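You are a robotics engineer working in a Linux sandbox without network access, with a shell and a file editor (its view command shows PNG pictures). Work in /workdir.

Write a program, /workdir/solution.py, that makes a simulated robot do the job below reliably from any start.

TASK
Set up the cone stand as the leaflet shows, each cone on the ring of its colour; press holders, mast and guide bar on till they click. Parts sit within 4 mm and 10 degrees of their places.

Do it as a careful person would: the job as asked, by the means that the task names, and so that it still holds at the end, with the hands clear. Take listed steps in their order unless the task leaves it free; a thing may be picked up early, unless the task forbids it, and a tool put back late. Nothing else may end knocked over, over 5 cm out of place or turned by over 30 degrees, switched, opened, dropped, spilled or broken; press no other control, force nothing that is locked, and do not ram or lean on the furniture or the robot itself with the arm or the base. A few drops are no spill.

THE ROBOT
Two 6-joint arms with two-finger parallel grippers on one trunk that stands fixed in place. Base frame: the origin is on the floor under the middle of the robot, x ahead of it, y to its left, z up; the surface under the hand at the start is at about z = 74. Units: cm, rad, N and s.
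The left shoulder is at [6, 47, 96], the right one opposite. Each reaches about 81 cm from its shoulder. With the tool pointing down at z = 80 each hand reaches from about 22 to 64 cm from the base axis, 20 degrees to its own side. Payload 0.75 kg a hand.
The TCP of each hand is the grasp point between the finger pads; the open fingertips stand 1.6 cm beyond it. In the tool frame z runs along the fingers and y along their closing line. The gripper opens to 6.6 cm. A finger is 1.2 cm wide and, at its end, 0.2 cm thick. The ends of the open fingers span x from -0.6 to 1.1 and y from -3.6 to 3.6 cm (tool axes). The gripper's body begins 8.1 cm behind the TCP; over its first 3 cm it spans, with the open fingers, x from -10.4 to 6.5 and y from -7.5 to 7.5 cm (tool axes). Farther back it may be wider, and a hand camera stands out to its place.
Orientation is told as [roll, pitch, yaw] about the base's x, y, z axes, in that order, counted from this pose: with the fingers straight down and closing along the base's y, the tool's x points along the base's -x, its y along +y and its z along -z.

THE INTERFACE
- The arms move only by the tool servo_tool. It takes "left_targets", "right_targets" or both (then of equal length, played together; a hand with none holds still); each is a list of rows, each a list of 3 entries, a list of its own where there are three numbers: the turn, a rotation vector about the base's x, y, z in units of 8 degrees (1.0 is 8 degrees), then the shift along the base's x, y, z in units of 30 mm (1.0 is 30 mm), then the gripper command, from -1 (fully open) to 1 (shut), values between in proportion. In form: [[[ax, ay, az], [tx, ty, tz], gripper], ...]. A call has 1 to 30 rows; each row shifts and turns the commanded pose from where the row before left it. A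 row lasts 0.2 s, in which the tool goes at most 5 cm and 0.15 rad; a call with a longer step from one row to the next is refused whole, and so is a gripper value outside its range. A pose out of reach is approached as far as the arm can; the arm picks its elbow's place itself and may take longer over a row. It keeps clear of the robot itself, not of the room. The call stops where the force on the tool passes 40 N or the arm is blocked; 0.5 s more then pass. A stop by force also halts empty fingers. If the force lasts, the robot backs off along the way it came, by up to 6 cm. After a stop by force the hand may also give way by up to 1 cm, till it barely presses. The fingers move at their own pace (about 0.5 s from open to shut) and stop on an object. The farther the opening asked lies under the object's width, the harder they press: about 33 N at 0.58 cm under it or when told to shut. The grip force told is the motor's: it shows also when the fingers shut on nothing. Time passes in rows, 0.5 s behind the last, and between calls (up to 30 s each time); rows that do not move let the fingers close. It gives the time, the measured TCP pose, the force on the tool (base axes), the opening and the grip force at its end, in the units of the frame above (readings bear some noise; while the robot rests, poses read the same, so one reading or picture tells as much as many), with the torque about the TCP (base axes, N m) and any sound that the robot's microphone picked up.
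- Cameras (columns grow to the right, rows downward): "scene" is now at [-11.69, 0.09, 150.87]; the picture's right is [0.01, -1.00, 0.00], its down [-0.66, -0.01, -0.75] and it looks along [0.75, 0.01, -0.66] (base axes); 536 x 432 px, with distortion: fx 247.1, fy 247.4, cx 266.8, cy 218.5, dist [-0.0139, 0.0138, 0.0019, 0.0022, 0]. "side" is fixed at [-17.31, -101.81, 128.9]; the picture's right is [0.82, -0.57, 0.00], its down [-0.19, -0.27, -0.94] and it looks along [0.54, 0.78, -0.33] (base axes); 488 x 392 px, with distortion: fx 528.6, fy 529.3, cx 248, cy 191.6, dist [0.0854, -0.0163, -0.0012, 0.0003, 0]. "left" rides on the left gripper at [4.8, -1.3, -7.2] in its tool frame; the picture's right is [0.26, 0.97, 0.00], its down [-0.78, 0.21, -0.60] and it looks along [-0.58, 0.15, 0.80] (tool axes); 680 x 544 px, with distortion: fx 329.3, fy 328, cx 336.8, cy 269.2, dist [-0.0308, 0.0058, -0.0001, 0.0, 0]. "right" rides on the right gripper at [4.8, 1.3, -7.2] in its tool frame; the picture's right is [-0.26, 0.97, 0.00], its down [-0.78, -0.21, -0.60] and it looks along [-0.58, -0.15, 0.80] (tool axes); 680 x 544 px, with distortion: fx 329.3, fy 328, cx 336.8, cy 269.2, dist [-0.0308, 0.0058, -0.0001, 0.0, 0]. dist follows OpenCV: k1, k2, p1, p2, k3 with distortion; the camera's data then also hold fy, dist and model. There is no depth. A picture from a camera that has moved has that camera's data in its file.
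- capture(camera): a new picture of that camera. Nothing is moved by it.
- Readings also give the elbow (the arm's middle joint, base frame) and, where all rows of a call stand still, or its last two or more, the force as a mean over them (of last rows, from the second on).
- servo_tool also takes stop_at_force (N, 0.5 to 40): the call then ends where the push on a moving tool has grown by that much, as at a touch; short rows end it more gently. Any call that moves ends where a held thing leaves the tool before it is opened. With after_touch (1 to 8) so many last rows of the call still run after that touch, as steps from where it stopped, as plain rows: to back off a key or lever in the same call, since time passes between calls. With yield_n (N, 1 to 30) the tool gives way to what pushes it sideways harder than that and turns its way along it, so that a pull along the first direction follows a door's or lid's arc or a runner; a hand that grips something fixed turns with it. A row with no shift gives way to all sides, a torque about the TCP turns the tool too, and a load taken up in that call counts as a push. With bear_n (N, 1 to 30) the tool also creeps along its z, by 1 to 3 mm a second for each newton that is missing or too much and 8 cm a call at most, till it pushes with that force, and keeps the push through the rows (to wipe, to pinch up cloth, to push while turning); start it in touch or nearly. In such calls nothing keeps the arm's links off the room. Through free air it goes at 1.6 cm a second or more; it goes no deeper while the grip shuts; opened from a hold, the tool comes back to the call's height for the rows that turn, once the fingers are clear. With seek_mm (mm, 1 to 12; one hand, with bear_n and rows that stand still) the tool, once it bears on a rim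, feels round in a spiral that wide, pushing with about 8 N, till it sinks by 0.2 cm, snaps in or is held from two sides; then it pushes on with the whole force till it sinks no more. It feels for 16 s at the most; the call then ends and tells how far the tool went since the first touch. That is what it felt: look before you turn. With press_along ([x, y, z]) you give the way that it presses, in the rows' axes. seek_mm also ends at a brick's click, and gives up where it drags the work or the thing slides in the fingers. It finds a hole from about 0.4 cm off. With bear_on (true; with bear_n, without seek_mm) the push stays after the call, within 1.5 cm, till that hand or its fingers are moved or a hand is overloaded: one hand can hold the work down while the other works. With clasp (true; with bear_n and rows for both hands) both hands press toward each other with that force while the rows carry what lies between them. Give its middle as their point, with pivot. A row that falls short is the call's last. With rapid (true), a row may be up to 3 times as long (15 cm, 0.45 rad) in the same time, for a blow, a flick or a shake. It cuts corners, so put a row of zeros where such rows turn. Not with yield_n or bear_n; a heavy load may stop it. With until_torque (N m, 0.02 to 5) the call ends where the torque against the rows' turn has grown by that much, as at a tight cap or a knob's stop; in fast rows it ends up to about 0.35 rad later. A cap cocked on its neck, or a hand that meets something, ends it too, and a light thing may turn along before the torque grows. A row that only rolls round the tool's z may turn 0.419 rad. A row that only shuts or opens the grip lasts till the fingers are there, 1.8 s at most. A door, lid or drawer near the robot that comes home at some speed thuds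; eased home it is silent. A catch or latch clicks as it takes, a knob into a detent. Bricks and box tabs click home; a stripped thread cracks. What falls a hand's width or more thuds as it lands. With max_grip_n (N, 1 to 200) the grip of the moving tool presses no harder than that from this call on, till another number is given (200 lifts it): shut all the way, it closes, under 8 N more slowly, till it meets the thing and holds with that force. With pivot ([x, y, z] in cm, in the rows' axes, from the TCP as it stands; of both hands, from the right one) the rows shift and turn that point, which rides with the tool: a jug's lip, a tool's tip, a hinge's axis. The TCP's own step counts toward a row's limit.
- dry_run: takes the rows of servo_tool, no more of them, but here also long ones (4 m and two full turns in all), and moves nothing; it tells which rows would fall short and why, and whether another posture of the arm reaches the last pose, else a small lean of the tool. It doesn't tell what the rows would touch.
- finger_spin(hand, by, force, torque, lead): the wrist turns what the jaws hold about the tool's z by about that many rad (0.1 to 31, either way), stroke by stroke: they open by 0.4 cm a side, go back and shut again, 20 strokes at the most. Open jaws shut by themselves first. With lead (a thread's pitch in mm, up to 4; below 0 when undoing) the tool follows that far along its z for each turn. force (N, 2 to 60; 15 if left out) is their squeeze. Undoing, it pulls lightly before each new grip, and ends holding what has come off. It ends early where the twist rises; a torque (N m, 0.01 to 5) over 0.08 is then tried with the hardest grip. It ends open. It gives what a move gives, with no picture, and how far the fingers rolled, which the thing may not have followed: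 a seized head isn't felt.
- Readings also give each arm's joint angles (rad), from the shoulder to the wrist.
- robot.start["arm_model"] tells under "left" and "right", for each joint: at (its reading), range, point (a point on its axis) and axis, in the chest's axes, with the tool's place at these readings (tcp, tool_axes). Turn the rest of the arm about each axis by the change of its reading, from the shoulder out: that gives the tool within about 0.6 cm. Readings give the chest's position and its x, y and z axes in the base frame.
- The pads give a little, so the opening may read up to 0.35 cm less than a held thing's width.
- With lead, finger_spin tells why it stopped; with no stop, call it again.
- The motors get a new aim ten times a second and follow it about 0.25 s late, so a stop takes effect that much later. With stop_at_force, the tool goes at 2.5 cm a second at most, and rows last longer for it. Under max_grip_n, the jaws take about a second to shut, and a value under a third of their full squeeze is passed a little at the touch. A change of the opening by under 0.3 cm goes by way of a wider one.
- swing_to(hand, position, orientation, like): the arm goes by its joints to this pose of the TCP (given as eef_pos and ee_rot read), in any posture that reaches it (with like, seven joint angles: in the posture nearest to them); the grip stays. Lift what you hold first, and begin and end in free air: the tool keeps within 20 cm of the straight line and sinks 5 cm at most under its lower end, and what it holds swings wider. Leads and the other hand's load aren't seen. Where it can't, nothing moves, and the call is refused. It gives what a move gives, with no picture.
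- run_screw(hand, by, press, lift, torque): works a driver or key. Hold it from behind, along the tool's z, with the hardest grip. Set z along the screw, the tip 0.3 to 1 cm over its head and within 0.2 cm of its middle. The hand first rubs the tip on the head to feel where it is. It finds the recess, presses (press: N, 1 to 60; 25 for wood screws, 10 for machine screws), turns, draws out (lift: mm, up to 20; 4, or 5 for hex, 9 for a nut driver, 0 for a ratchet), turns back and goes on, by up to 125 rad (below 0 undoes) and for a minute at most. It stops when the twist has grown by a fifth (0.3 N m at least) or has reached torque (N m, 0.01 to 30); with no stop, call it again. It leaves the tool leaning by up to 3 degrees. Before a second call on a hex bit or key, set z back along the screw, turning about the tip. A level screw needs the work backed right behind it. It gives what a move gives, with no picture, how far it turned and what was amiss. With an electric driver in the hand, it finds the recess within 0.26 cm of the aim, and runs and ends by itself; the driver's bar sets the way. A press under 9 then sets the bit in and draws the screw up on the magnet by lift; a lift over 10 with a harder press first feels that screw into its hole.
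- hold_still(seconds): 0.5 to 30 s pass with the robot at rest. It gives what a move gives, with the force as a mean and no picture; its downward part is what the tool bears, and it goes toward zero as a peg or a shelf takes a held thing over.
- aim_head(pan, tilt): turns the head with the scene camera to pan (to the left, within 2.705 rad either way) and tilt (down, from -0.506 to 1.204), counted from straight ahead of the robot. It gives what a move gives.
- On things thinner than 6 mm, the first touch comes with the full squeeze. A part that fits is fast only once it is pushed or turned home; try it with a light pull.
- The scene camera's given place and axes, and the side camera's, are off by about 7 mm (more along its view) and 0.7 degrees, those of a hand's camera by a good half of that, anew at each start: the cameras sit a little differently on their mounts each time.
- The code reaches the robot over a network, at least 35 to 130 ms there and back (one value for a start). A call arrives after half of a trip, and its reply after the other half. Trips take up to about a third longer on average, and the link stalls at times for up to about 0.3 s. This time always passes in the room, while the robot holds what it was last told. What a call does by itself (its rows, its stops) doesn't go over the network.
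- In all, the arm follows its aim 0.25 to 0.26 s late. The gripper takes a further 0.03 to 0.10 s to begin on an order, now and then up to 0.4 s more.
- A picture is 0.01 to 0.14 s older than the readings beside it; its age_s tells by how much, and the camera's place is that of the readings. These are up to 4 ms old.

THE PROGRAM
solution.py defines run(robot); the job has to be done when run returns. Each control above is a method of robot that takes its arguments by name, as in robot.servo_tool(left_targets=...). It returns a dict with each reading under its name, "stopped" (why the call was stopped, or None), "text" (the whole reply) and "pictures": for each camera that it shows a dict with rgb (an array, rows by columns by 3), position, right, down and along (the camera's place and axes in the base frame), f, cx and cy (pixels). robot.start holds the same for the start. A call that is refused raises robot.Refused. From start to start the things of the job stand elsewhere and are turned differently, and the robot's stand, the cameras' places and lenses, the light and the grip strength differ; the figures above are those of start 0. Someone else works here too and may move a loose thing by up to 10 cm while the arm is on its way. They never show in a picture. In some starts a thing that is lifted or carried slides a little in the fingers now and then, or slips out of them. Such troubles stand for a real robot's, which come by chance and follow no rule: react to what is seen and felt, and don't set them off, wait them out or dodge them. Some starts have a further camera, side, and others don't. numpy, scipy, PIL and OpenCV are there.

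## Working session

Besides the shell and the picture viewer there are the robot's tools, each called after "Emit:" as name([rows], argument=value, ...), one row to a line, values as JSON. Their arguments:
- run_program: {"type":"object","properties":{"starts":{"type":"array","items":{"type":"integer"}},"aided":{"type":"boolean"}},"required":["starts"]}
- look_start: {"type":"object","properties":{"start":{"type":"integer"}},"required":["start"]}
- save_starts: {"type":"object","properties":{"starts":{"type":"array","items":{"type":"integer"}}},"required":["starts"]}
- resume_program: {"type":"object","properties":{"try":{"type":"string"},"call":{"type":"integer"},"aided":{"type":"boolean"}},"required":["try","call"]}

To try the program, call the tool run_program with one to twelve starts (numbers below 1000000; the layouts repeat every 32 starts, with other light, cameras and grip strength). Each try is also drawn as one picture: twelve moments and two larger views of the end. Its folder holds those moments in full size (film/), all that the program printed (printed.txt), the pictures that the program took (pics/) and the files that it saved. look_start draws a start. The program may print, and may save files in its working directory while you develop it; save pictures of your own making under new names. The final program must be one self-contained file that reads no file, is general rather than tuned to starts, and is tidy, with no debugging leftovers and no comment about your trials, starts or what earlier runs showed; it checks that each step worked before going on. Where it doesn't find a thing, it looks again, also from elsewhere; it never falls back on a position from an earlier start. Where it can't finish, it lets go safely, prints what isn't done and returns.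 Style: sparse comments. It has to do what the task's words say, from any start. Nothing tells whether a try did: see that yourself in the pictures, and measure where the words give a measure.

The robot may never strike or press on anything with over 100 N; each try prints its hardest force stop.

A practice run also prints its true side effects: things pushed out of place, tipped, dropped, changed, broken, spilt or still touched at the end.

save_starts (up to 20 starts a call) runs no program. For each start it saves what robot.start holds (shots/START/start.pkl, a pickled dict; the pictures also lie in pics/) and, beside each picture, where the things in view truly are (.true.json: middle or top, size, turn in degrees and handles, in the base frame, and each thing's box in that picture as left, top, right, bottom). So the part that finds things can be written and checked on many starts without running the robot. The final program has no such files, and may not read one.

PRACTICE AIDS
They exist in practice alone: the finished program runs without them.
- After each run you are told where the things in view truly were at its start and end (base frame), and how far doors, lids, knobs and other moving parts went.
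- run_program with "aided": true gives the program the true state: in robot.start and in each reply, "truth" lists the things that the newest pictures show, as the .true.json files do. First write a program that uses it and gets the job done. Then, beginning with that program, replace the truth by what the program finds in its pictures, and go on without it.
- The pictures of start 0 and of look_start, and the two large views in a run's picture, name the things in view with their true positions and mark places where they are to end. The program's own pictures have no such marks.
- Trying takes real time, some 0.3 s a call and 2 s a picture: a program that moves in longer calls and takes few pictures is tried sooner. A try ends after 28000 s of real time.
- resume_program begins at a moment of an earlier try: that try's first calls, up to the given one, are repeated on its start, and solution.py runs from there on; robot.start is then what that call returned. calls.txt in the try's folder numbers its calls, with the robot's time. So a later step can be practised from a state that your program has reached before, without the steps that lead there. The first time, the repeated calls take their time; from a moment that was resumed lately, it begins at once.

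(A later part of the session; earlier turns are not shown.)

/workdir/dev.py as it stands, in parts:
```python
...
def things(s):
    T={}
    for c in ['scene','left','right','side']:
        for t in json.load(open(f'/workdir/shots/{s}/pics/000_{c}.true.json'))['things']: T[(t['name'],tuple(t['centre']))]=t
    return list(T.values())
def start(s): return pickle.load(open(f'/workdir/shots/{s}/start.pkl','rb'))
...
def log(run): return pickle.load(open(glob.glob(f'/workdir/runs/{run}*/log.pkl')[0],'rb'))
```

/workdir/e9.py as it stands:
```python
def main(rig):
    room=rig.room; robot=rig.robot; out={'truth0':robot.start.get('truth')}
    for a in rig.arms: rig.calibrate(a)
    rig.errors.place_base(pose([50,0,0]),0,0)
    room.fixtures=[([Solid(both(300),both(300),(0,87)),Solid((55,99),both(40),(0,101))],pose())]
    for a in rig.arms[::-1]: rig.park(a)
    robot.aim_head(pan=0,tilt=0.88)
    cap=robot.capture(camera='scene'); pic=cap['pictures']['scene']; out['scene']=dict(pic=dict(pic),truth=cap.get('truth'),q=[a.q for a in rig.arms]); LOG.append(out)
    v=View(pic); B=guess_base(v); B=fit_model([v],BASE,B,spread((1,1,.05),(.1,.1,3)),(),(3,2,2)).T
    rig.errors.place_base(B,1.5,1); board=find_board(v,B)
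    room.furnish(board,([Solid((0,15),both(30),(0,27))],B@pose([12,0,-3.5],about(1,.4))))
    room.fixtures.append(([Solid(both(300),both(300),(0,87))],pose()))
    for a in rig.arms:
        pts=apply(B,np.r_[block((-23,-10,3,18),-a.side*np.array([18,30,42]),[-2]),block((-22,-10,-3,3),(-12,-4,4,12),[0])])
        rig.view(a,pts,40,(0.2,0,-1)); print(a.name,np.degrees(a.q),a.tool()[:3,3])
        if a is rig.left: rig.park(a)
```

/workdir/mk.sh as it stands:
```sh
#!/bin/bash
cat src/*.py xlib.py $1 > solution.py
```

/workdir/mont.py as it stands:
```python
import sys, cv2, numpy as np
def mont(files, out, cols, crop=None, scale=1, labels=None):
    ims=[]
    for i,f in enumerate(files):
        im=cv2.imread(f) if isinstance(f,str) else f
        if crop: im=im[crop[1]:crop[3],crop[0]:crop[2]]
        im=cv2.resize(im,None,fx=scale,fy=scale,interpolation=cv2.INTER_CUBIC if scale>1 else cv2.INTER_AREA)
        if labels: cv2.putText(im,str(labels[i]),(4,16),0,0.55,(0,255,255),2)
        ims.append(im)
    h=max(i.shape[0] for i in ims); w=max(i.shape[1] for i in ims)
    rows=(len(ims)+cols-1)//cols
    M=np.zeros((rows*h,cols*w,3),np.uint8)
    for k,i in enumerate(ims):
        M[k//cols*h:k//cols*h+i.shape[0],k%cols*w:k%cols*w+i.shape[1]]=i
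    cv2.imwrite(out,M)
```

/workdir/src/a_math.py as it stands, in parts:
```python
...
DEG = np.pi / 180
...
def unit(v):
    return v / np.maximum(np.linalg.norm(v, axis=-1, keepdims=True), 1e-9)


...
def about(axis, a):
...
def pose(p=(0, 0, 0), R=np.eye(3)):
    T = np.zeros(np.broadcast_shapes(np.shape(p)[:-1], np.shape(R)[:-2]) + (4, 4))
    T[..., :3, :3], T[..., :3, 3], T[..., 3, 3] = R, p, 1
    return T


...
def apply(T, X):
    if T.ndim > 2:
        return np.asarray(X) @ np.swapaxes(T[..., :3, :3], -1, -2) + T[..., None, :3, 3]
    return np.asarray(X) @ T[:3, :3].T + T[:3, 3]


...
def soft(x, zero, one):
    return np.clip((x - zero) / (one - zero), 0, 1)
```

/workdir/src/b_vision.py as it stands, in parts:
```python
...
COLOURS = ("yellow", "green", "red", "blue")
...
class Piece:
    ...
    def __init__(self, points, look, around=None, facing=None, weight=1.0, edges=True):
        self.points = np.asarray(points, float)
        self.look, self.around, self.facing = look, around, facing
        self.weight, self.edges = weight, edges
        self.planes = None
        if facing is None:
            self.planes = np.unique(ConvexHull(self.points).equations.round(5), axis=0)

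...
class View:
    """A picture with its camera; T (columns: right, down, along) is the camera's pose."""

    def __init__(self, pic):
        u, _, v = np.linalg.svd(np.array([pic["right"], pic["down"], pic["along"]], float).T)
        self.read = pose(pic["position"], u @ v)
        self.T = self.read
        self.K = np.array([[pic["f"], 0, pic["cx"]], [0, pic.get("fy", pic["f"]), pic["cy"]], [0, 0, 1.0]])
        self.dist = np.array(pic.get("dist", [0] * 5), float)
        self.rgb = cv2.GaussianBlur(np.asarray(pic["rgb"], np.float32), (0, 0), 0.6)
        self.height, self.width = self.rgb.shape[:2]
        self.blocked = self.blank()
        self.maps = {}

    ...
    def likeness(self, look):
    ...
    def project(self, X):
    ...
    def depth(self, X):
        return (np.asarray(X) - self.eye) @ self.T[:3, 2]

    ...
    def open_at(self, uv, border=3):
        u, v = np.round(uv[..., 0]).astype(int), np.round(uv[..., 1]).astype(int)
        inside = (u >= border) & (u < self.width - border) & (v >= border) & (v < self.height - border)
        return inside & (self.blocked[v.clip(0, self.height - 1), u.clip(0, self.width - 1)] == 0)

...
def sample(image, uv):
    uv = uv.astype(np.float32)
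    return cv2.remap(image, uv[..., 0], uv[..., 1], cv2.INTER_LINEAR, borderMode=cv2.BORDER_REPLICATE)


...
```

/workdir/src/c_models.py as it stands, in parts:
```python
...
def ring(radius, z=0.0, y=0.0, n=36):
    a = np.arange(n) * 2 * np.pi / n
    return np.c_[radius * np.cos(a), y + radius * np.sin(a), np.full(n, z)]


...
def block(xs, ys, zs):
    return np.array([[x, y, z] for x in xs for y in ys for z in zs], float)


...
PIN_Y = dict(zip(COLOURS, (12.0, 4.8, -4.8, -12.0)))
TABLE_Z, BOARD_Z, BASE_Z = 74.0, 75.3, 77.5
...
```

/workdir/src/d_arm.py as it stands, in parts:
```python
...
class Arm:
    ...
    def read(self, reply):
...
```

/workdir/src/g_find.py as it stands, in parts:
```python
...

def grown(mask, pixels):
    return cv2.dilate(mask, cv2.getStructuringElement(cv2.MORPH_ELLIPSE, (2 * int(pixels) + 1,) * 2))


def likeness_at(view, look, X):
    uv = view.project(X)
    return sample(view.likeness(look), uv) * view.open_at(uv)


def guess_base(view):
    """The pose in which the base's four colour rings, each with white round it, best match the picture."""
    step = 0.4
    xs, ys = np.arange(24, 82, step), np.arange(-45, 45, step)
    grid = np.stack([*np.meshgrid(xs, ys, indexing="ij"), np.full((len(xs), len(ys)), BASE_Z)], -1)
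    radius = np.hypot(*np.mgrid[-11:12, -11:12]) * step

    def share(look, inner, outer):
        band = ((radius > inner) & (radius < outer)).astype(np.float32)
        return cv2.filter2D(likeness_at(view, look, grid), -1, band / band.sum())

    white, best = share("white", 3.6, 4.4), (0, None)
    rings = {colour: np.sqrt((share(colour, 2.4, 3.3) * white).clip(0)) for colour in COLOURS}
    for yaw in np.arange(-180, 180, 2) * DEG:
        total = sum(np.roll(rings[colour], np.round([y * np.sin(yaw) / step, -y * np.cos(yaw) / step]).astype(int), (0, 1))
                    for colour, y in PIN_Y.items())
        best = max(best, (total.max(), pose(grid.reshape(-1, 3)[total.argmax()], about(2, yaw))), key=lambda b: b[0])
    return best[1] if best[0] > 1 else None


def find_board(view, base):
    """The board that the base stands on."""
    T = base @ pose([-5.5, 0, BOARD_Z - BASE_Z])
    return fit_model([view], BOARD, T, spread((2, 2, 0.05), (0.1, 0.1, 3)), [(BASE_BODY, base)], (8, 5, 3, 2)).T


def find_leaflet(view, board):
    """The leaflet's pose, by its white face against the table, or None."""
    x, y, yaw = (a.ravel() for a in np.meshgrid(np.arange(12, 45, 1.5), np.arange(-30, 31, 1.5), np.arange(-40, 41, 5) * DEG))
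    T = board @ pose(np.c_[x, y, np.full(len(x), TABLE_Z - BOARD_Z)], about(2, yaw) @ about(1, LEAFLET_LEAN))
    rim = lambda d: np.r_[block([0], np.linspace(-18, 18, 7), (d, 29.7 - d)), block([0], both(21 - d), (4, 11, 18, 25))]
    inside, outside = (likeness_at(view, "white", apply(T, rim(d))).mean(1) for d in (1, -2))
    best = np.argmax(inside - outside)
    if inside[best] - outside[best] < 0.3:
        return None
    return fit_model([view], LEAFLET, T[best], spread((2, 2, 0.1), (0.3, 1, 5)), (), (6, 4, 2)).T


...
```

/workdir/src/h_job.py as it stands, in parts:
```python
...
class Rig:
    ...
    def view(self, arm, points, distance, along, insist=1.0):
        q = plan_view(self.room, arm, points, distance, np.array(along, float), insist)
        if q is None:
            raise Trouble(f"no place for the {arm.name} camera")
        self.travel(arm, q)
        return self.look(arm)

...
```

Emit:
run_program(starts=[0,4,14,29], aided=true)

```text
start 0: the program ran to its end; ended at 22 s after 9 calls; force stops 0; side effects: none; picture: runs/013_start0/film.png
truly, at the start (base frame, cm): overlock cone middle [43.2, -35.3, 79.3], turned 91.0 degrees; overlock cone middle [52.7, 30.9, 80.6], turned -54.0 degrees; overlock cone middle [54.6, -34.8, 79.3], turned 179.0 degrees; overlock cone middle [40.7, 39.7, 76.3], turned -165.0 degrees; cone holder middle [64.0, 32.7, 77.0], turned -106.0 degrees; cone holder middle [41.8, 21.5, 77.4], turned 23.0 degrees; cone holder middle [42.5, -24.0, 77.4], turned -57.0 degrees; cone holder middle [65.0, -27.4, 77.4], turned -111.0 degrees; stand mast middle [47.5, 0.6, 76.6], turned -116.0 degrees; guide bar middle [41.7, 0.5, 76.3], turned -90.0 degrees; cone stand board middle [52.5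, 0.5, 75.3], turned -90.0 degrees; stand base middle [58.0, 0.5, 78.3], turned -90.0 degrees
truly, at the end (base frame, cm): overlock cone middle [43.2, -35.3, 79.3], turned 91.0 degrees; overlock cone middle [52.7, 30.9, 80.6], turned -54.0 degrees; overlock cone middle [54.6, -34.8, 79.3], turned 179.0 degrees; overlock cone middle [40.7, 39.7, 76.3], turned -165.0 degrees; cone holder middle [64.0, 32.7, 77.0], turned -106.0 degrees; cone holder middle [41.8, 21.5, 77.4], turned 23.0 degrees; cone holder middle [42.5, -24.0, 77.4], turned -57.0 degrees; cone holder middle [65.0, -27.4, 77.4], turned -111.0 degrees; stand mast middle [47.5, 0.6, 76.6], turned -116.0 degrees; guide bar middle [41.7, 0.5, 76.3], turned -90.0 degrees; cone stand board middle [52.5, 0.5, 75.3], turned -90.0 degrees; stand base middle [58.0, 0.5, 78.3], turned -90.0 degrees
  look 1 left  base True [ 1.3  -0.66 -0.  ] [-1.65  0.74  2.58]  0.1s
left [30.32 15.33 74.16 11.65 80.19 14.82] [ 46.06  19.06 104.38]
  look 2 right  base True [ 0.58 -0.13  0.35] [ 1.63 -0.45 -0.64]  0.1s
right [29.29 14.   74.07 10.88 81.77 14.28] [ 45.32 -21.11 105.72]
real {'servo_tool': 15.53960633277893, 'aim_head': 1.5666708946228027, 'capture': 3.5918378829956055} 22.287089586257935 cpu 1.918319383

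start 4: the program ran to its end; ended at 25 s after 9 calls; force stops 0; side effects: none; picture: runs/013_start4/film.png
truly, at the start (base frame, cm): overlock cone middle [33.2, -17.9, 80.6], turned 55.0 degrees; overlock cone middle [54.5, 23.8, 80.6], turned -133.0 degrees; overlock cone middle [46.4, -28.0, 80.6], turned -118.0 degrees; overlock cone middle [72.3, 22.5, 76.4], turned 99.0 degrees; cone holder middle [47.2, 32.3, 76.1], turned 66.0 degrees; cone holder middle [40.3, 22.8, 77.4], turned 134.0 degrees; cone holder middle [61.0, -35.3, 77.4], turned -159.0 degrees; cone holder middle [36.9, -38.2, 76.1], turned 28.0 degrees; stand mast middle [42.5, -4.4, 76.6], turned -117.0 degrees; guide bar middle [31.2, 18.2, 74.9], turned 86.0 degrees; cone stand board middle [47.5, -4.5, 75.3], turned -90.0 degrees; stand base middle [53.0, -4.5, 78.3], turned -90.0 degrees
truly, at the end (base frame, cm): overlock cone middle [33.2, -17.9, 80.6], turned 55.0 degrees; overlock cone middle [54.5, 23.8, 80.6], turned -133.0 degrees; overlock cone middle [46.4, -28.0, 80.6], turned -118.0 degrees; overlock cone middle [72.3, 22.5, 76.4], turned 99.0 degrees; cone holder middle [47.2, 32.3, 76.1], turned 66.0 degrees; cone holder middle [40.3, 22.8, 77.4], turned 134.0 degrees; cone holder middle [61.0, -35.3, 77.4], turned -159.0 degrees; cone holder middle [36.9, -38.2, 76.1], turned 28.0 degrees; stand mast middle [42.5, -4.4, 76.6], turned -117.0 degrees; guide bar middle [31.2, 18.2, 74.9], turned 86.0 degrees; stand base middle [53.0, -4.5, 78.3], turned -90.0 degrees; cone stand board middle [47.5, -4.5, 75.3], turned -90.0 degrees; cone stand leaflet middle [76.1, -5.7, 87.3], turned -93.0 degrees
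  look 1 left  base True [0.67 0.1  0.11] [-0.83 -2.29  1.02]  0.1s
left [ 43.19  29.15  47.84   1.33 104.01  -1.19] [ 41.84  13.45 106.2 ]
  look 2 right  base True [ 0.41 -0.18 -0.14] [-2.52 -0.09 -1.86]  0.2s
right [40.07 17.19 66.28  0.72 97.13 10.44] [ 40.01 -18.57 106.2 ]
real {'servo_tool': 17.720752716064453, 'aim_head': 1.5300052165985107, 'capture': 3.765939950942993} 24.50457501411438 cpu 1.833166844

start 14: the program crashed; ended at 11 s after 4 calls; force stops 0; side effects: none; picture: runs/013_start14/film.png
truly, at the start (base frame, cm): overlock cone middle [55.9, -14.7, 80.6], turned 90.0 degrees; overlock cone middle [52.8, 39.8, 79.3], turned 28.0 degrees; overlock cone middle [40.6, -12.4, 80.6], turned -147.0 degrees; overlock cone middle [43.6, 27.1, 80.6], turned 68.0 degrees; cone holder middle [37.7, 38.4, 76.8], turned -35.0 degrees; cone holder middle [55.8, 25.1, 77.4], turned 177.0 degrees; cone holder middle [35.7, -20.6, 76.8], turned -70.0 degrees; cone holder middle [47.3, -28.0, 76.1], turned 34.0 degrees; stand mast middle [47.5, 5.6, 76.6], turned -110.0 degrees; guide bar middle [37.7, 6.5, 76.1], turned -90.0 degrees; cone stand board middle [52.5, 5.5, 75.3], turned -90.0 degrees; stand base middle [58.0, 5.5, 78.3], turned -90.0 degrees
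truly, at the end (base frame, cm): overlock cone middle [55.9, -14.7, 80.6], turned 90.0 degrees; overlock cone middle [52.8, 39.8, 79.3], turned 28.0 degrees; overlock cone middle [40.6, -12.4, 80.6], turned -147.0 degrees; overlock cone middle [43.6, 27.1, 80.6], turned 68.0 degrees; cone holder middle [37.7, 38.4, 76.8], turned -35.0 degrees; cone holder middle [55.8, 25.1, 77.4], turned 177.0 degrees; cone holder middle [35.7, -20.6, 76.8], turned -70.0 degrees; cone holder middle [47.3, -28.0, 76.1], turned 34.0 degrees; stand mast middle [47.5, 5.6, 76.6], turned -110.0 degrees; guide bar middle [37.7, 6.5, 76.1], turned -90.0 degrees
real {'servo_tool': 7.448318719863892, 'aim_head': 1.6262595653533936, 'capture': 0.9396045207977295} 10.4315824508667 cpu 0.594970494
Traceback (most recent call last):
  File "solution.py", line 1544, in run
    try: main(rig)
         ~~~~^^^^^
  File "solution.py", line 1554, in main
    v=View(pic); B=guess_base(v); B=fit_model([v],BASE,B,spread((1,1,.05),(.1,.1,3)),(),(3,2,2)).T
                                    ~~~~~~~~~^^^^^^^^^^^^^^^^^^^^^^^^^^^^^^^^^^^^^^^^^^^^^^^^^^^
  File "solution.py", line 330, in fit_model
    X, N, K = outline(view, pieces, T, others)
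              ~~~~~~~^^^^^^^^^^^^^^^^^^^^^^^^^
  File "solution.py", line 210, in outline
    eye = apply(inv(T), view.eye)
                ~~~^^^
  File "solution.py", line 56, in inv
    R = np.swapaxes(T[..., :3, :3], -1, -2)
                    ~^^^^^^^^^^^^^
TypeError: 'NoneType' object is not subscriptable

start 29: the program ran to its end; ended at 24 s after 9 calls; force stops 0; side effects: none; picture: runs/013_start29/film.png
truly, at the start (base frame, cm): overlock cone middle [70.7, -21.8, 76.3], turned -105.0 degrees; overlock cone middle [51.3, 34.8, 80.6], turned -81.0 degrees; overlock cone middle [47.8, -34.9, 76.4], turned 43.0 degrees; overlock cone middle [59.9, 45.3, 76.4], turned 90.0 degrees; cone holder middle [32.6, 32.0, 77.4], turned 111.0 degrees; cone holder middle [54.7, 27.2, 77.4], turned -176.0 degrees; cone holder middle [45.4, -16.7, 77.4], turned 79.0 degrees; cone holder middle [33.4, -22.0, 77.4], turned 20.0 degrees; stand mast middle [42.5, 5.6, 76.6], turned -117.0 degrees; guide bar middle [28.9, 8.2, 74.8], turned -85.0 degrees; cone stand board middle [47.5, 5.5, 75.3], turned -90.0 degrees; stand base middle [53.0, 5.5, 78.3], turned -90.0 degrees
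truly, at the end (base frame, cm): overlock cone middle [70.7, -21.8, 76.3], turned -105.0 degrees; overlock cone middle [51.3, 34.8, 80.6], turned -81.0 degrees; overlock cone middle [47.8, -34.9, 76.4], turned 43.0 degrees; overlock cone middle [59.9, 45.3, 76.4], turned 90.0 degrees; cone holder middle [32.6, 32.0, 77.4], turned 111.0 degrees; cone holder middle [54.7, 27.2, 77.4], turned -176.0 degrees; cone holder middle [45.4, -16.7, 77.4], turned 79.0 degrees; cone holder middle [33.4, -22.0, 77.4], turned 20.0 degrees; stand mast middle [42.5, 5.6, 76.6], turned -117.0 degrees; guide bar middle [28.9, 8.2, 74.8], turned -85.0 degrees; cone stand board middle [47.5, 5.5, 75.3], turned -90.0 degrees; stand base middle [53.0, 5.5, 78.3], turned -90.0 degrees
  look 1 left  base True [-0.32  0.06  0.13] [-2.5  -0.12  1.53]  0.1s
left [37.02 12.42 73.51  1.08 94.71  7.21] [ 38.94  21.48 106.33]
  look 2 right  base True [0.39 0.44 0.17] [1.1  0.96 0.85]  0.2s
right [38.26 13.6  75.82 12.46 81.94  7.71] [ 39.72 -14.83 104.96]
real {'servo_tool': 17.45010995864868, 'aim_head': 1.4294819831848145, 'capture': 3.356166124343872} 23.903904914855957 cpu 1.9170106
```

```bash
cd /workdir && cat > t14.py <<'EOF'
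from dev import *
L=pickle.load(open('runs/013_start14/log.pkl','rb')); v=View(L[0]['scene']['pic'])
c=v.project([58,5.5,77.5]); box=(int(c[0]-130),int(c[1]-80),int(c[0]+130),int(c[1]+80))
cut=lambda im:cv2.resize(im[box[1]:box[3],box[0]:box[2]],None,fx=3,fy=3,interpolation=cv2.INTER_CUBIC)
ims=[cut(v.rgb[...,::-1].clip(0,255).astype(np.uint8))]
ims.append(cut((255*np.dstack([v.likeness('blue'),v.likeness('green')+v.likeness('yellow'),v.likeness('red')+v.likeness('yellow')]).clip(0,1)).astype(np.uint8)))
ims.append(cut((255*np.dstack([v.likeness('white')]*3)).astype(np.uint8)));ims.append(cut((255*np.dstack([v.likeness('dark')]*3)).astype(np.uint8)))
mont(ims,'v/a.png',2)
EOF
python3 t14.py
```

```text
(no output)
```

View /workdir/v/a.png

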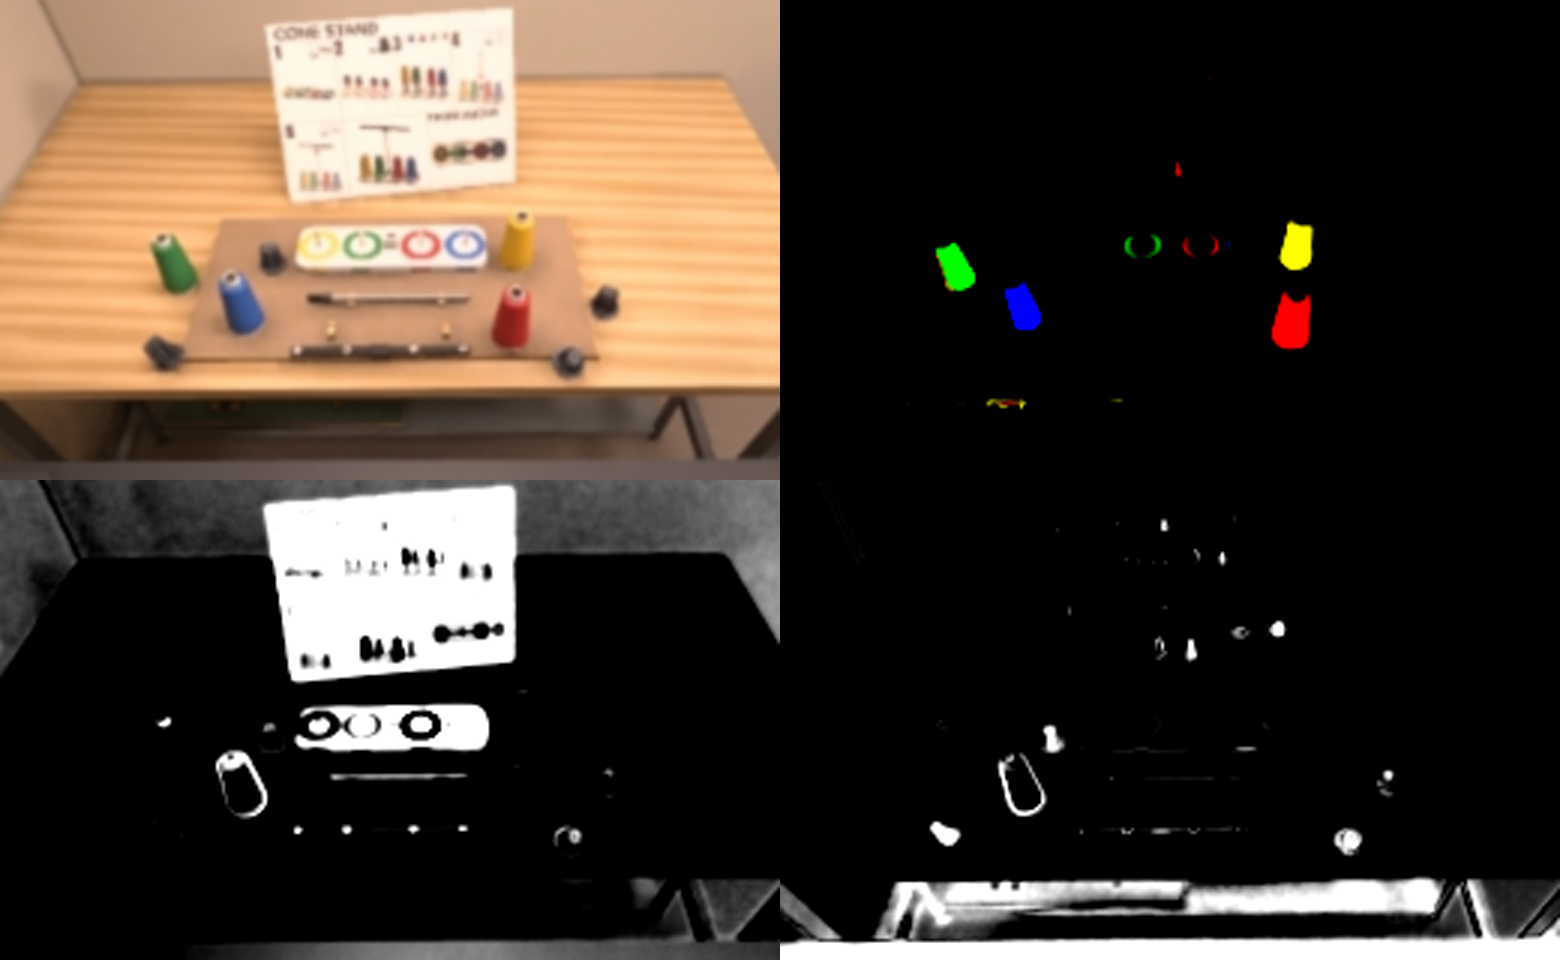

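```bash
cd /workdir && cat > t15.py <<'EOF'
from dev import *
def col(v,X):
    uv=v.project(X); uv=uv[v.open_at(uv)&(v.depth(X)>3)]
    if len(uv)<5: return None
    c=sample(v.rgb,uv[None])[0]; c=c[c.max(1)>0.6*np.percentile(c.max(1),70)]; m=np.median(c,0); l=np.log(m+6); return f'{l[0]-l[1]:5.2f} {l[2]-l[1]:5.2f} {m.max():3.0f}'
for n in range(32):
    s=start(n); T=things(n); b=np.array([t for t in T if t['name']=='stand base'][0]['centre']); line=f'{n:2d}'
    for cam in ('scene','left','right'):
        v=View(s['pictures'][cam])
        board=block(np.r_[-19:-6:1.],np.r_[-26:26:1.],[0])+[b[0],b[1],75.3]; table=block(np.r_[-20:30:2.],np.r_[-55:-36:2.,36:55:2.],[0])+[b[0],b[1],74]
        line+=' | '+(col(v,board) or ' '*15)+' '+(col(v,table) or ' '*15)
        if cam=='scene': line+=' '+(col(v,block(np.r_[0:15:1.],np.r_[-20:20:2.],[83])) or ' '*15)
    print(line)
EOF
python3 t15.py
```

```text
 0 |  0.23 -0.28 170  0.25 -0.39 215  0.09 -0.05 115 |  0.19 -0.27 176  0.21 -0.36 207 |  0.22 -0.27 182  0.25 -0.38 217
 1 |  0.18 -0.24 182  0.20 -0.34 240  0.05 -0.02 132 |  0.21 -0.23 147  0.23 -0.32 207 |  0.19 -0.22 197  0.17 -0.33 231
 2 |  0.17 -0.21 204  0.16 -0.33 239  0.03 -0.00 119 |  0.26 -0.26 164  0.28 -0.39 190 |  0.24 -0.25 184  0.25 -0.35 229
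 3 |  0.26 -0.28 162  0.26 -0.41 215  0.10 -0.05 106 |  0.25 -0.27 171  0.26 -0.40 229 |  0.26 -0.28 149  0.26 -0.40 217
 4 |  0.24 -0.28 177  0.25 -0.39 234  0.09 -0.06 116 |  0.18 -0.24 154  0.20 -0.37 196 |  0.17 -0.26 146  0.17 -0.36 201
 5 |  0.24 -0.26 165  0.25 -0.38 225  0.08 -0.03 113 |  0.25 -0.25 121  0.26 -0.39 159 |  0.22 -0.22 136  0.22 -0.33 189
 6 |  0.17 -0.20 232  0.07 -0.25 250  0.03 -0.01 152 |  0.20 -0.22 211  0.19 -0.34 254 |  0.19 -0.22 196  0.18 -0.32 242
 7 |  0.19 -0.28 213  0.15 -0.39 254  0.05 -0.08 146 |  0.23 -0.34 183  0.25 -0.48 223 |  0.26 -0.34 204  0.26 -0.44 238
 8 |  0.22 -0.30 219  0.19 -0.39 253  0.08 -0.09 124 |  0.22 -0.33 176  0.25 -0.46 204 |  0.20 -0.32 206  0.13 -0.37 255
 9 |  0.28 -0.29 160  0.27 -0.41 227  0.11 -0.06 109 |  0.29 -0.32 163  0.32 -0.46 199 |  0.30 -0.31 160  0.29 -0.42 221
10 |  0.23 -0.28 195  0.24 -0.40 252  0.09 -0.06 129 |  0.23 -0.28 184  0.25 -0.40 238 |  0.14 -0.22 180  0.15 -0.32 229
11 |  0.24 -0.34 216  0.23 -0.45 252  0.11 -0.13 131 |  0.23 -0.32 201  0.26 -0.45 226 |  0.23 -0.33 186  0.23 -0.43 232
12 |  0.23 -0.29 184  0.25 -0.42 235  0.09 -0.07 107 |  0.22 -0.26 161  0.25 -0.41 189 |  0.23 -0.26 156  0.24 -0.38 229
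13 |  0.23 -0.29 221  0.10 -0.37 254  0.09 -0.08 156 |  0.22 -0.28 155  0.25 -0.44 196 |  0.26 -0.30 203  0.20 -0.37 255
14 |  0.30 -0.24 207  0.26 -0.37 253  0.15 -0.05 123 |  0.22 -0.23 165  0.25 -0.36 193 |  0.22 -0.23 170  0.21 -0.32 234
15 |  0.21 -0.28 171  0.23 -0.38 222  0.06 -0.05 112 |  0.21 -0.27 190  0.23 -0.41 233 |  0.20 -0.29 127  0.20 -0.36 175
16 |  0.17 -0.22 185  0.17 -0.34 248  0.03 -0.01 123 |  0.21 -0.22 146  0.21 -0.37 186 |  0.25 -0.31 161  0.25 -0.39 227
17 |  0.20 -0.24 193  0.18 -0.35 230  0.05 -0.03 126 |  0.16 -0.25 173  0.19 -0.38 210 |  0.20 -0.26 146  0.21 -0.35 197
18 |  0.17 -0.22 222  0.06 -0.33 254  0.02 -0.02 162 |  0.25 -0.30 186  0.28 -0.45 224 |  0.22 -0.26 225  0.14 -0.34 255
19 |  0.21 -0.25 152  0.22 -0.38 198  0.06 -0.04  96 |  0.25 -0.26 176  0.27 -0.39 233 |  0.27 -0.31 192  0.27 -0.40 249
20 |  0.23 -0.35 157  0.24 -0.45 209  0.07 -0.12  96 |  0.23 -0.33 162  0.26 -0.47 194 |  0.24 -0.34 187  0.26 -0.43 226
21 |  0.23 -0.29 179  0.25 -0.42 228  0.10 -0.07 111 |  0.24 -0.31 195  0.27 -0.43 228 |  0.28 -0.31 179  0.28 -0.42 231
22 |  0.25 -0.30 162  0.27 -0.43 208  0.10 -0.07  93 |  0.26 -0.31 149  0.28 -0.44 177 |  0.28 -0.31 149  0.28 -0.42 200
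23 |  0.17 -0.23 217  0.07 -0.32 255  0.02 -0.03 150 |  0.19 -0.28 159  0.23 -0.42 195 |  0.21 -0.27 150  0.21 -0.37 209
24 |  0.18 -0.25 169  0.21 -0.37 221  0.03 -0.02 110 |  0.16 -0.26 162  0.19 -0.40 205 |  0.18 -0.25 147  0.19 -0.34 216
25 |  0.20 -0.24 207  0.16 -0.34 245  0.06 -0.05 142 |  0.21 -0.25 167  0.23 -0.40 208 |  0.28 -0.27 204  0.16 -0.36 255
26 |  0.14 -0.19 210  0.09 -0.30 254 -0.01  0.03 146 |  0.15 -0.23 160  0.18 -0.36 195 |  0.14 -0.22 165  0.15 -0.31 217
27 |  0.17 -0.26 159  0.19 -0.39 204  0.01 -0.04 105 |  0.19 -0.29 161  0.21 -0.41 208 |  0.19 -0.27 183  0.21 -0.38 225
28 |  0.19 -0.22 176  0.22 -0.34 214  0.03  0.01 104 |  0.17 -0.23 171  0.19 -0.35 208 |  0.20 -0.23 135  0.21 -0.33 170
29 |  0.21 -0.26 207  0.22 -0.36 246  0.06 -0.04 127 |  0.18 -0.25 152  0.20 -0.39 186 |  0.21 -0.27 171  0.21 -0.37 211
30 |  0.17 -0.24 198  0.18 -0.35 245  0.02 -0.03 128 |  0.18 -0.25 181  0.20 -0.37 217 |  0.16 -0.21 158  0.16 -0.30 200
31 |  0.24 -0.27 184  0.27 -0.40 239  0.10 -0.05 126 |  0.24 -0.27 180  0.25 -0.39 230 |  0.20 -0.26 146  0.21 -0.36 187
```

```bash
cd /workdir && python3 - <<'EOF'
p='/workdir/src/g_find.py'; s=open(p).read()
a=s.index("def guess_base"); b=s.index("def find_board")
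s=s[:a]+'''def guess_base(view):
    """The pose in which the base's four colour rings, each with white round it, best match the picture."""
    step = 0.4
    xs, ys = np.arange(24, 82, step), np.arange(-45, 45, step)
    grid = np.stack([*np.meshgrid(xs, ys, indexing="ij"), np.full((len(xs), len(ys)), BASE_Z)], -1)
    plan, radius = np.log(sample(view.rgb, view.project(grid)) + 6), np.hypot(*np.mgrid[-11:12, -11:12]) * step

    def mean(image, inner, outer):
        band = ((radius > inner) & (radius < outer)).astype(np.float32)
        return cv2.filter2D(image, -1, band / band.sum())

    lack = mean(plan, 3.7, 4.4) - mean(plan, 2.4, 3.1)
    white = mean(likeness_at(view, "white", grid), 3.7, 4.4) * soft(np.linalg.norm(lack, axis=-1), 0.02, 0.15)
    rings = {colour: white * soft(unit(lack) @ unit(np.array(LACKS[colour])), 0.85, 0.97) for colour in COLOURS}
    best = 1.1, None
    for yaw in np.arange(-180, 180, 2) * DEG:
        total = sum(np.roll(rings[colour], np.round([y * np.sin(yaw) / step, -y * np.cos(yaw) / step]).astype(int), (0, 1))
                    for colour, y in PIN_Y.items())
        total = cv2.GaussianBlur(total, (0, 0), 1.5)
        if total.max() > best[0]:
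            best = total.max(), pose(grid.reshape(-1, 3)[total.argmax()], about(2, yaw))
    guess_base.score = best[0]
    return best[1]


def colour_gain(view, board):
    """Gains that give the bare board its usual colour in this camera, or None if too little of it shows."""
    uv = view.project(apply(board, block(np.arange(-13, 14.0), np.r_[-29:-16, 17:30], [0])))
    uv = uv[view.open_at(uv)]
    if len(uv) < 150:
        return None
    colours = sample(view.rgb, uv[None])[0]
    colours = colours[np.abs(np.log(colours + 6) - np.median(np.log(colours + 6), 0)).max(1) < 0.2]
    return view.gain * BOARD_COLOUR / np.median(colours, 0) if len(colours) > 80 else None


'''+s[b:]
s=s.replace('''def grown(''','''BOARD_COLOUR = np.array([175, 140, 106])
LACKS = {"yellow": (0.05, 0.2, 1), "green": (1, 0.45, 0.95), "red": (0.15, 1, 1), "blue": (1, 0.65, 0.2)}


def grown(''',1)
open(p,'w').write(s)
p='/workdir/src/b_vision.py'; s=open(p).read()
s=s.replace("def __init__(self, pic):","def __init__(self, pic, gain=1.0):").replace('''        self.rgb = cv2.GaussianBlur(np.asarray(pic["rgb"], np.float32), (0, 0), 0.6)''','''        self.gain = gain
        self.rgb = cv2.GaussianBlur((np.asarray(pic["rgb"]) * gain).astype(np.float32), (0, 0), 0.6)''')
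open(p,'w').write(s)
EOF
cat > t13.py <<'EOF'
from dev import *
for n in range(32):
    v=View(start(n)['pictures']['scene']); T=things(n); t0=time.time()
    b=np.array([t for t in T if t['name']=='stand base'][0]['centre'])
    B=guess_base(v)
    if B is None: print(n,'no base'); continue
    ls=[]
    for c,y in PIN_Y.items():
        m=lambda r:np.log(sample(v.rgb,v.project(apply(B,ring(r,0,y)))[None])[0]+6).mean(0)
        l=m(4.05)-m(2.75); ls.append(f'{l/l.max()} {l.max():.2f}')
    print(n,B[:2,3]-b[:2],f'{np.degrees(np.arctan2(B[1,0],B[0,0])):.0f} {guess_base.score:.2f}',*(ls if n%3==2 else []))
EOF
python3 t13.py
```

```text
0 [ 2.8 -1.1] -2 1.98
1 [1.4 0.9] 0 1.71
2 [ 0.6 -0.5] 0 2.00 [-0.13 -0.09  1.  ] 0.25 [1.   0.48 0.88] 0.56 [0.16 0.95 1.  ] 0.70 [1.   0.54 0.02] 0.58
3 [ 0.8 -1.3] 0 2.16
4 [1.  1.1] 0 1.63
5 [2.  0.1] 2 2.09 [-0.2   0.02  1.  ] 0.33 [1.   0.61 0.92] 0.58 [0.22 0.93 1.  ] 0.67 [1.   0.62 0.16] 0.50
6 [1.6 0.5] 0 2.04
7 [ 0.6 -0.1] 2 1.83
8 [-1.8 -0.5] 0 1.86 [-3.34 -3.86  1.  ] 0.05 [1.   0.52 1.  ] 0.54 [0.1  0.89 1.  ] 0.74 [1.   0.56 0.03] 0.56
9 [ 2.2 -1.1] 0 2.07
10 [ 0.8 -0.3] 0 1.96
11 [-1.2  2.7] -2 1.57 [1.34 1.63 1.  ] -0.18 [0.91 0.59 1.  ] 0.47 [0.14 0.88 1.  ] 0.57 [1.   0.57 0.09] 0.42
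12 [-0.6 -0.5] 0 2.36
13 [0.2 1.1] 0 1.83
14 [-0.4  0.3] 0 1.75 [-0.56 -0.57  1.  ] 0.10 [1.   0.61 0.97] 0.34 [0.14 0.9  1.  ] 0.43 [1.   0.64 0.08] 0.32
15 [-0.6  0.9] 2 1.83
16 [1.  0.1] 0 1.79
17 [-1.4  0.1] 0 1.79 [-2.04 -2.33  1.  ] 0.06 [1.   0.49 0.87] 0.51 [0.17 0.92 1.  ] 0.67 [1.   0.55 0.03] 0.55
18 [1.4 1.1] 0 1.92
19 [-2.6  0.3] 0 2.08
20 [-0.8  0.5] 0 2.00 [-0.18  0.02  1.  ] 0.58 [1.   0.54 0.94] 0.84 [0.16 0.89 1.  ] 1.01 [1.   0.63 0.18] 0.72
21 [-1.2  0.1] 0 1.63
22 [0.6 1.1] 0 1.51
23 [-0.2 -0.5] 2 2.02 [-0.67 -0.8   1.  ] 0.07 [1.   0.29 0.86] 0.43 [0.14 0.93 1.  ] 0.57 [ 1.    0.44 -0.01] 0.43
24 [ 1.  -1.3] 0 1.98
25 [0.6 1.7] 0 2.00
26 [ 0.6 -0.5] 0 1.92 [-0.25 -0.28  1.  ] 0.21 [1.   0.34 0.76] 0.47 [0.16 1.   1.  ] 0.55 [1.   0.47 0.03] 0.47
27 [-0.2 -1.3] 0 1.97
28 [1.  0.5] 0 1.99
29 [0.6 1.9] 0 1.92 [-0.83 -0.98  1.  ] 0.11 [1.   0.65 0.95] 0.52 [0.15 0.94 1.  ] 0.52 [1.   0.55 0.02] 0.42
30 [0.6 0.7] 0 1.83
31 [1.6 0.7] 0 1.75
```

```bash
cd /workdir && python3 - <<'EOF'
p='/workdir/src/g_find.py'; s=open(p).read()
s=s.replace('''LACKS = {"yellow": (0.05, 0.2, 1), "green": (1, 0.45, 0.95), "red": (0.15, 1, 1), "blue": (1, 0.65, 0.2)}''','''LACKS = {"yellow": (-0.15, -0.05, 1), "green": (1, 0.5, 0.92), "red": (0.15, 0.93, 1), "blue": (1, 0.58, 0.08)}''').replace("    guess_base.score = best[0]\n","")
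open(p,'w').write(s)
EOF
./mk.sh e9.py
```

```text
(no output)
```

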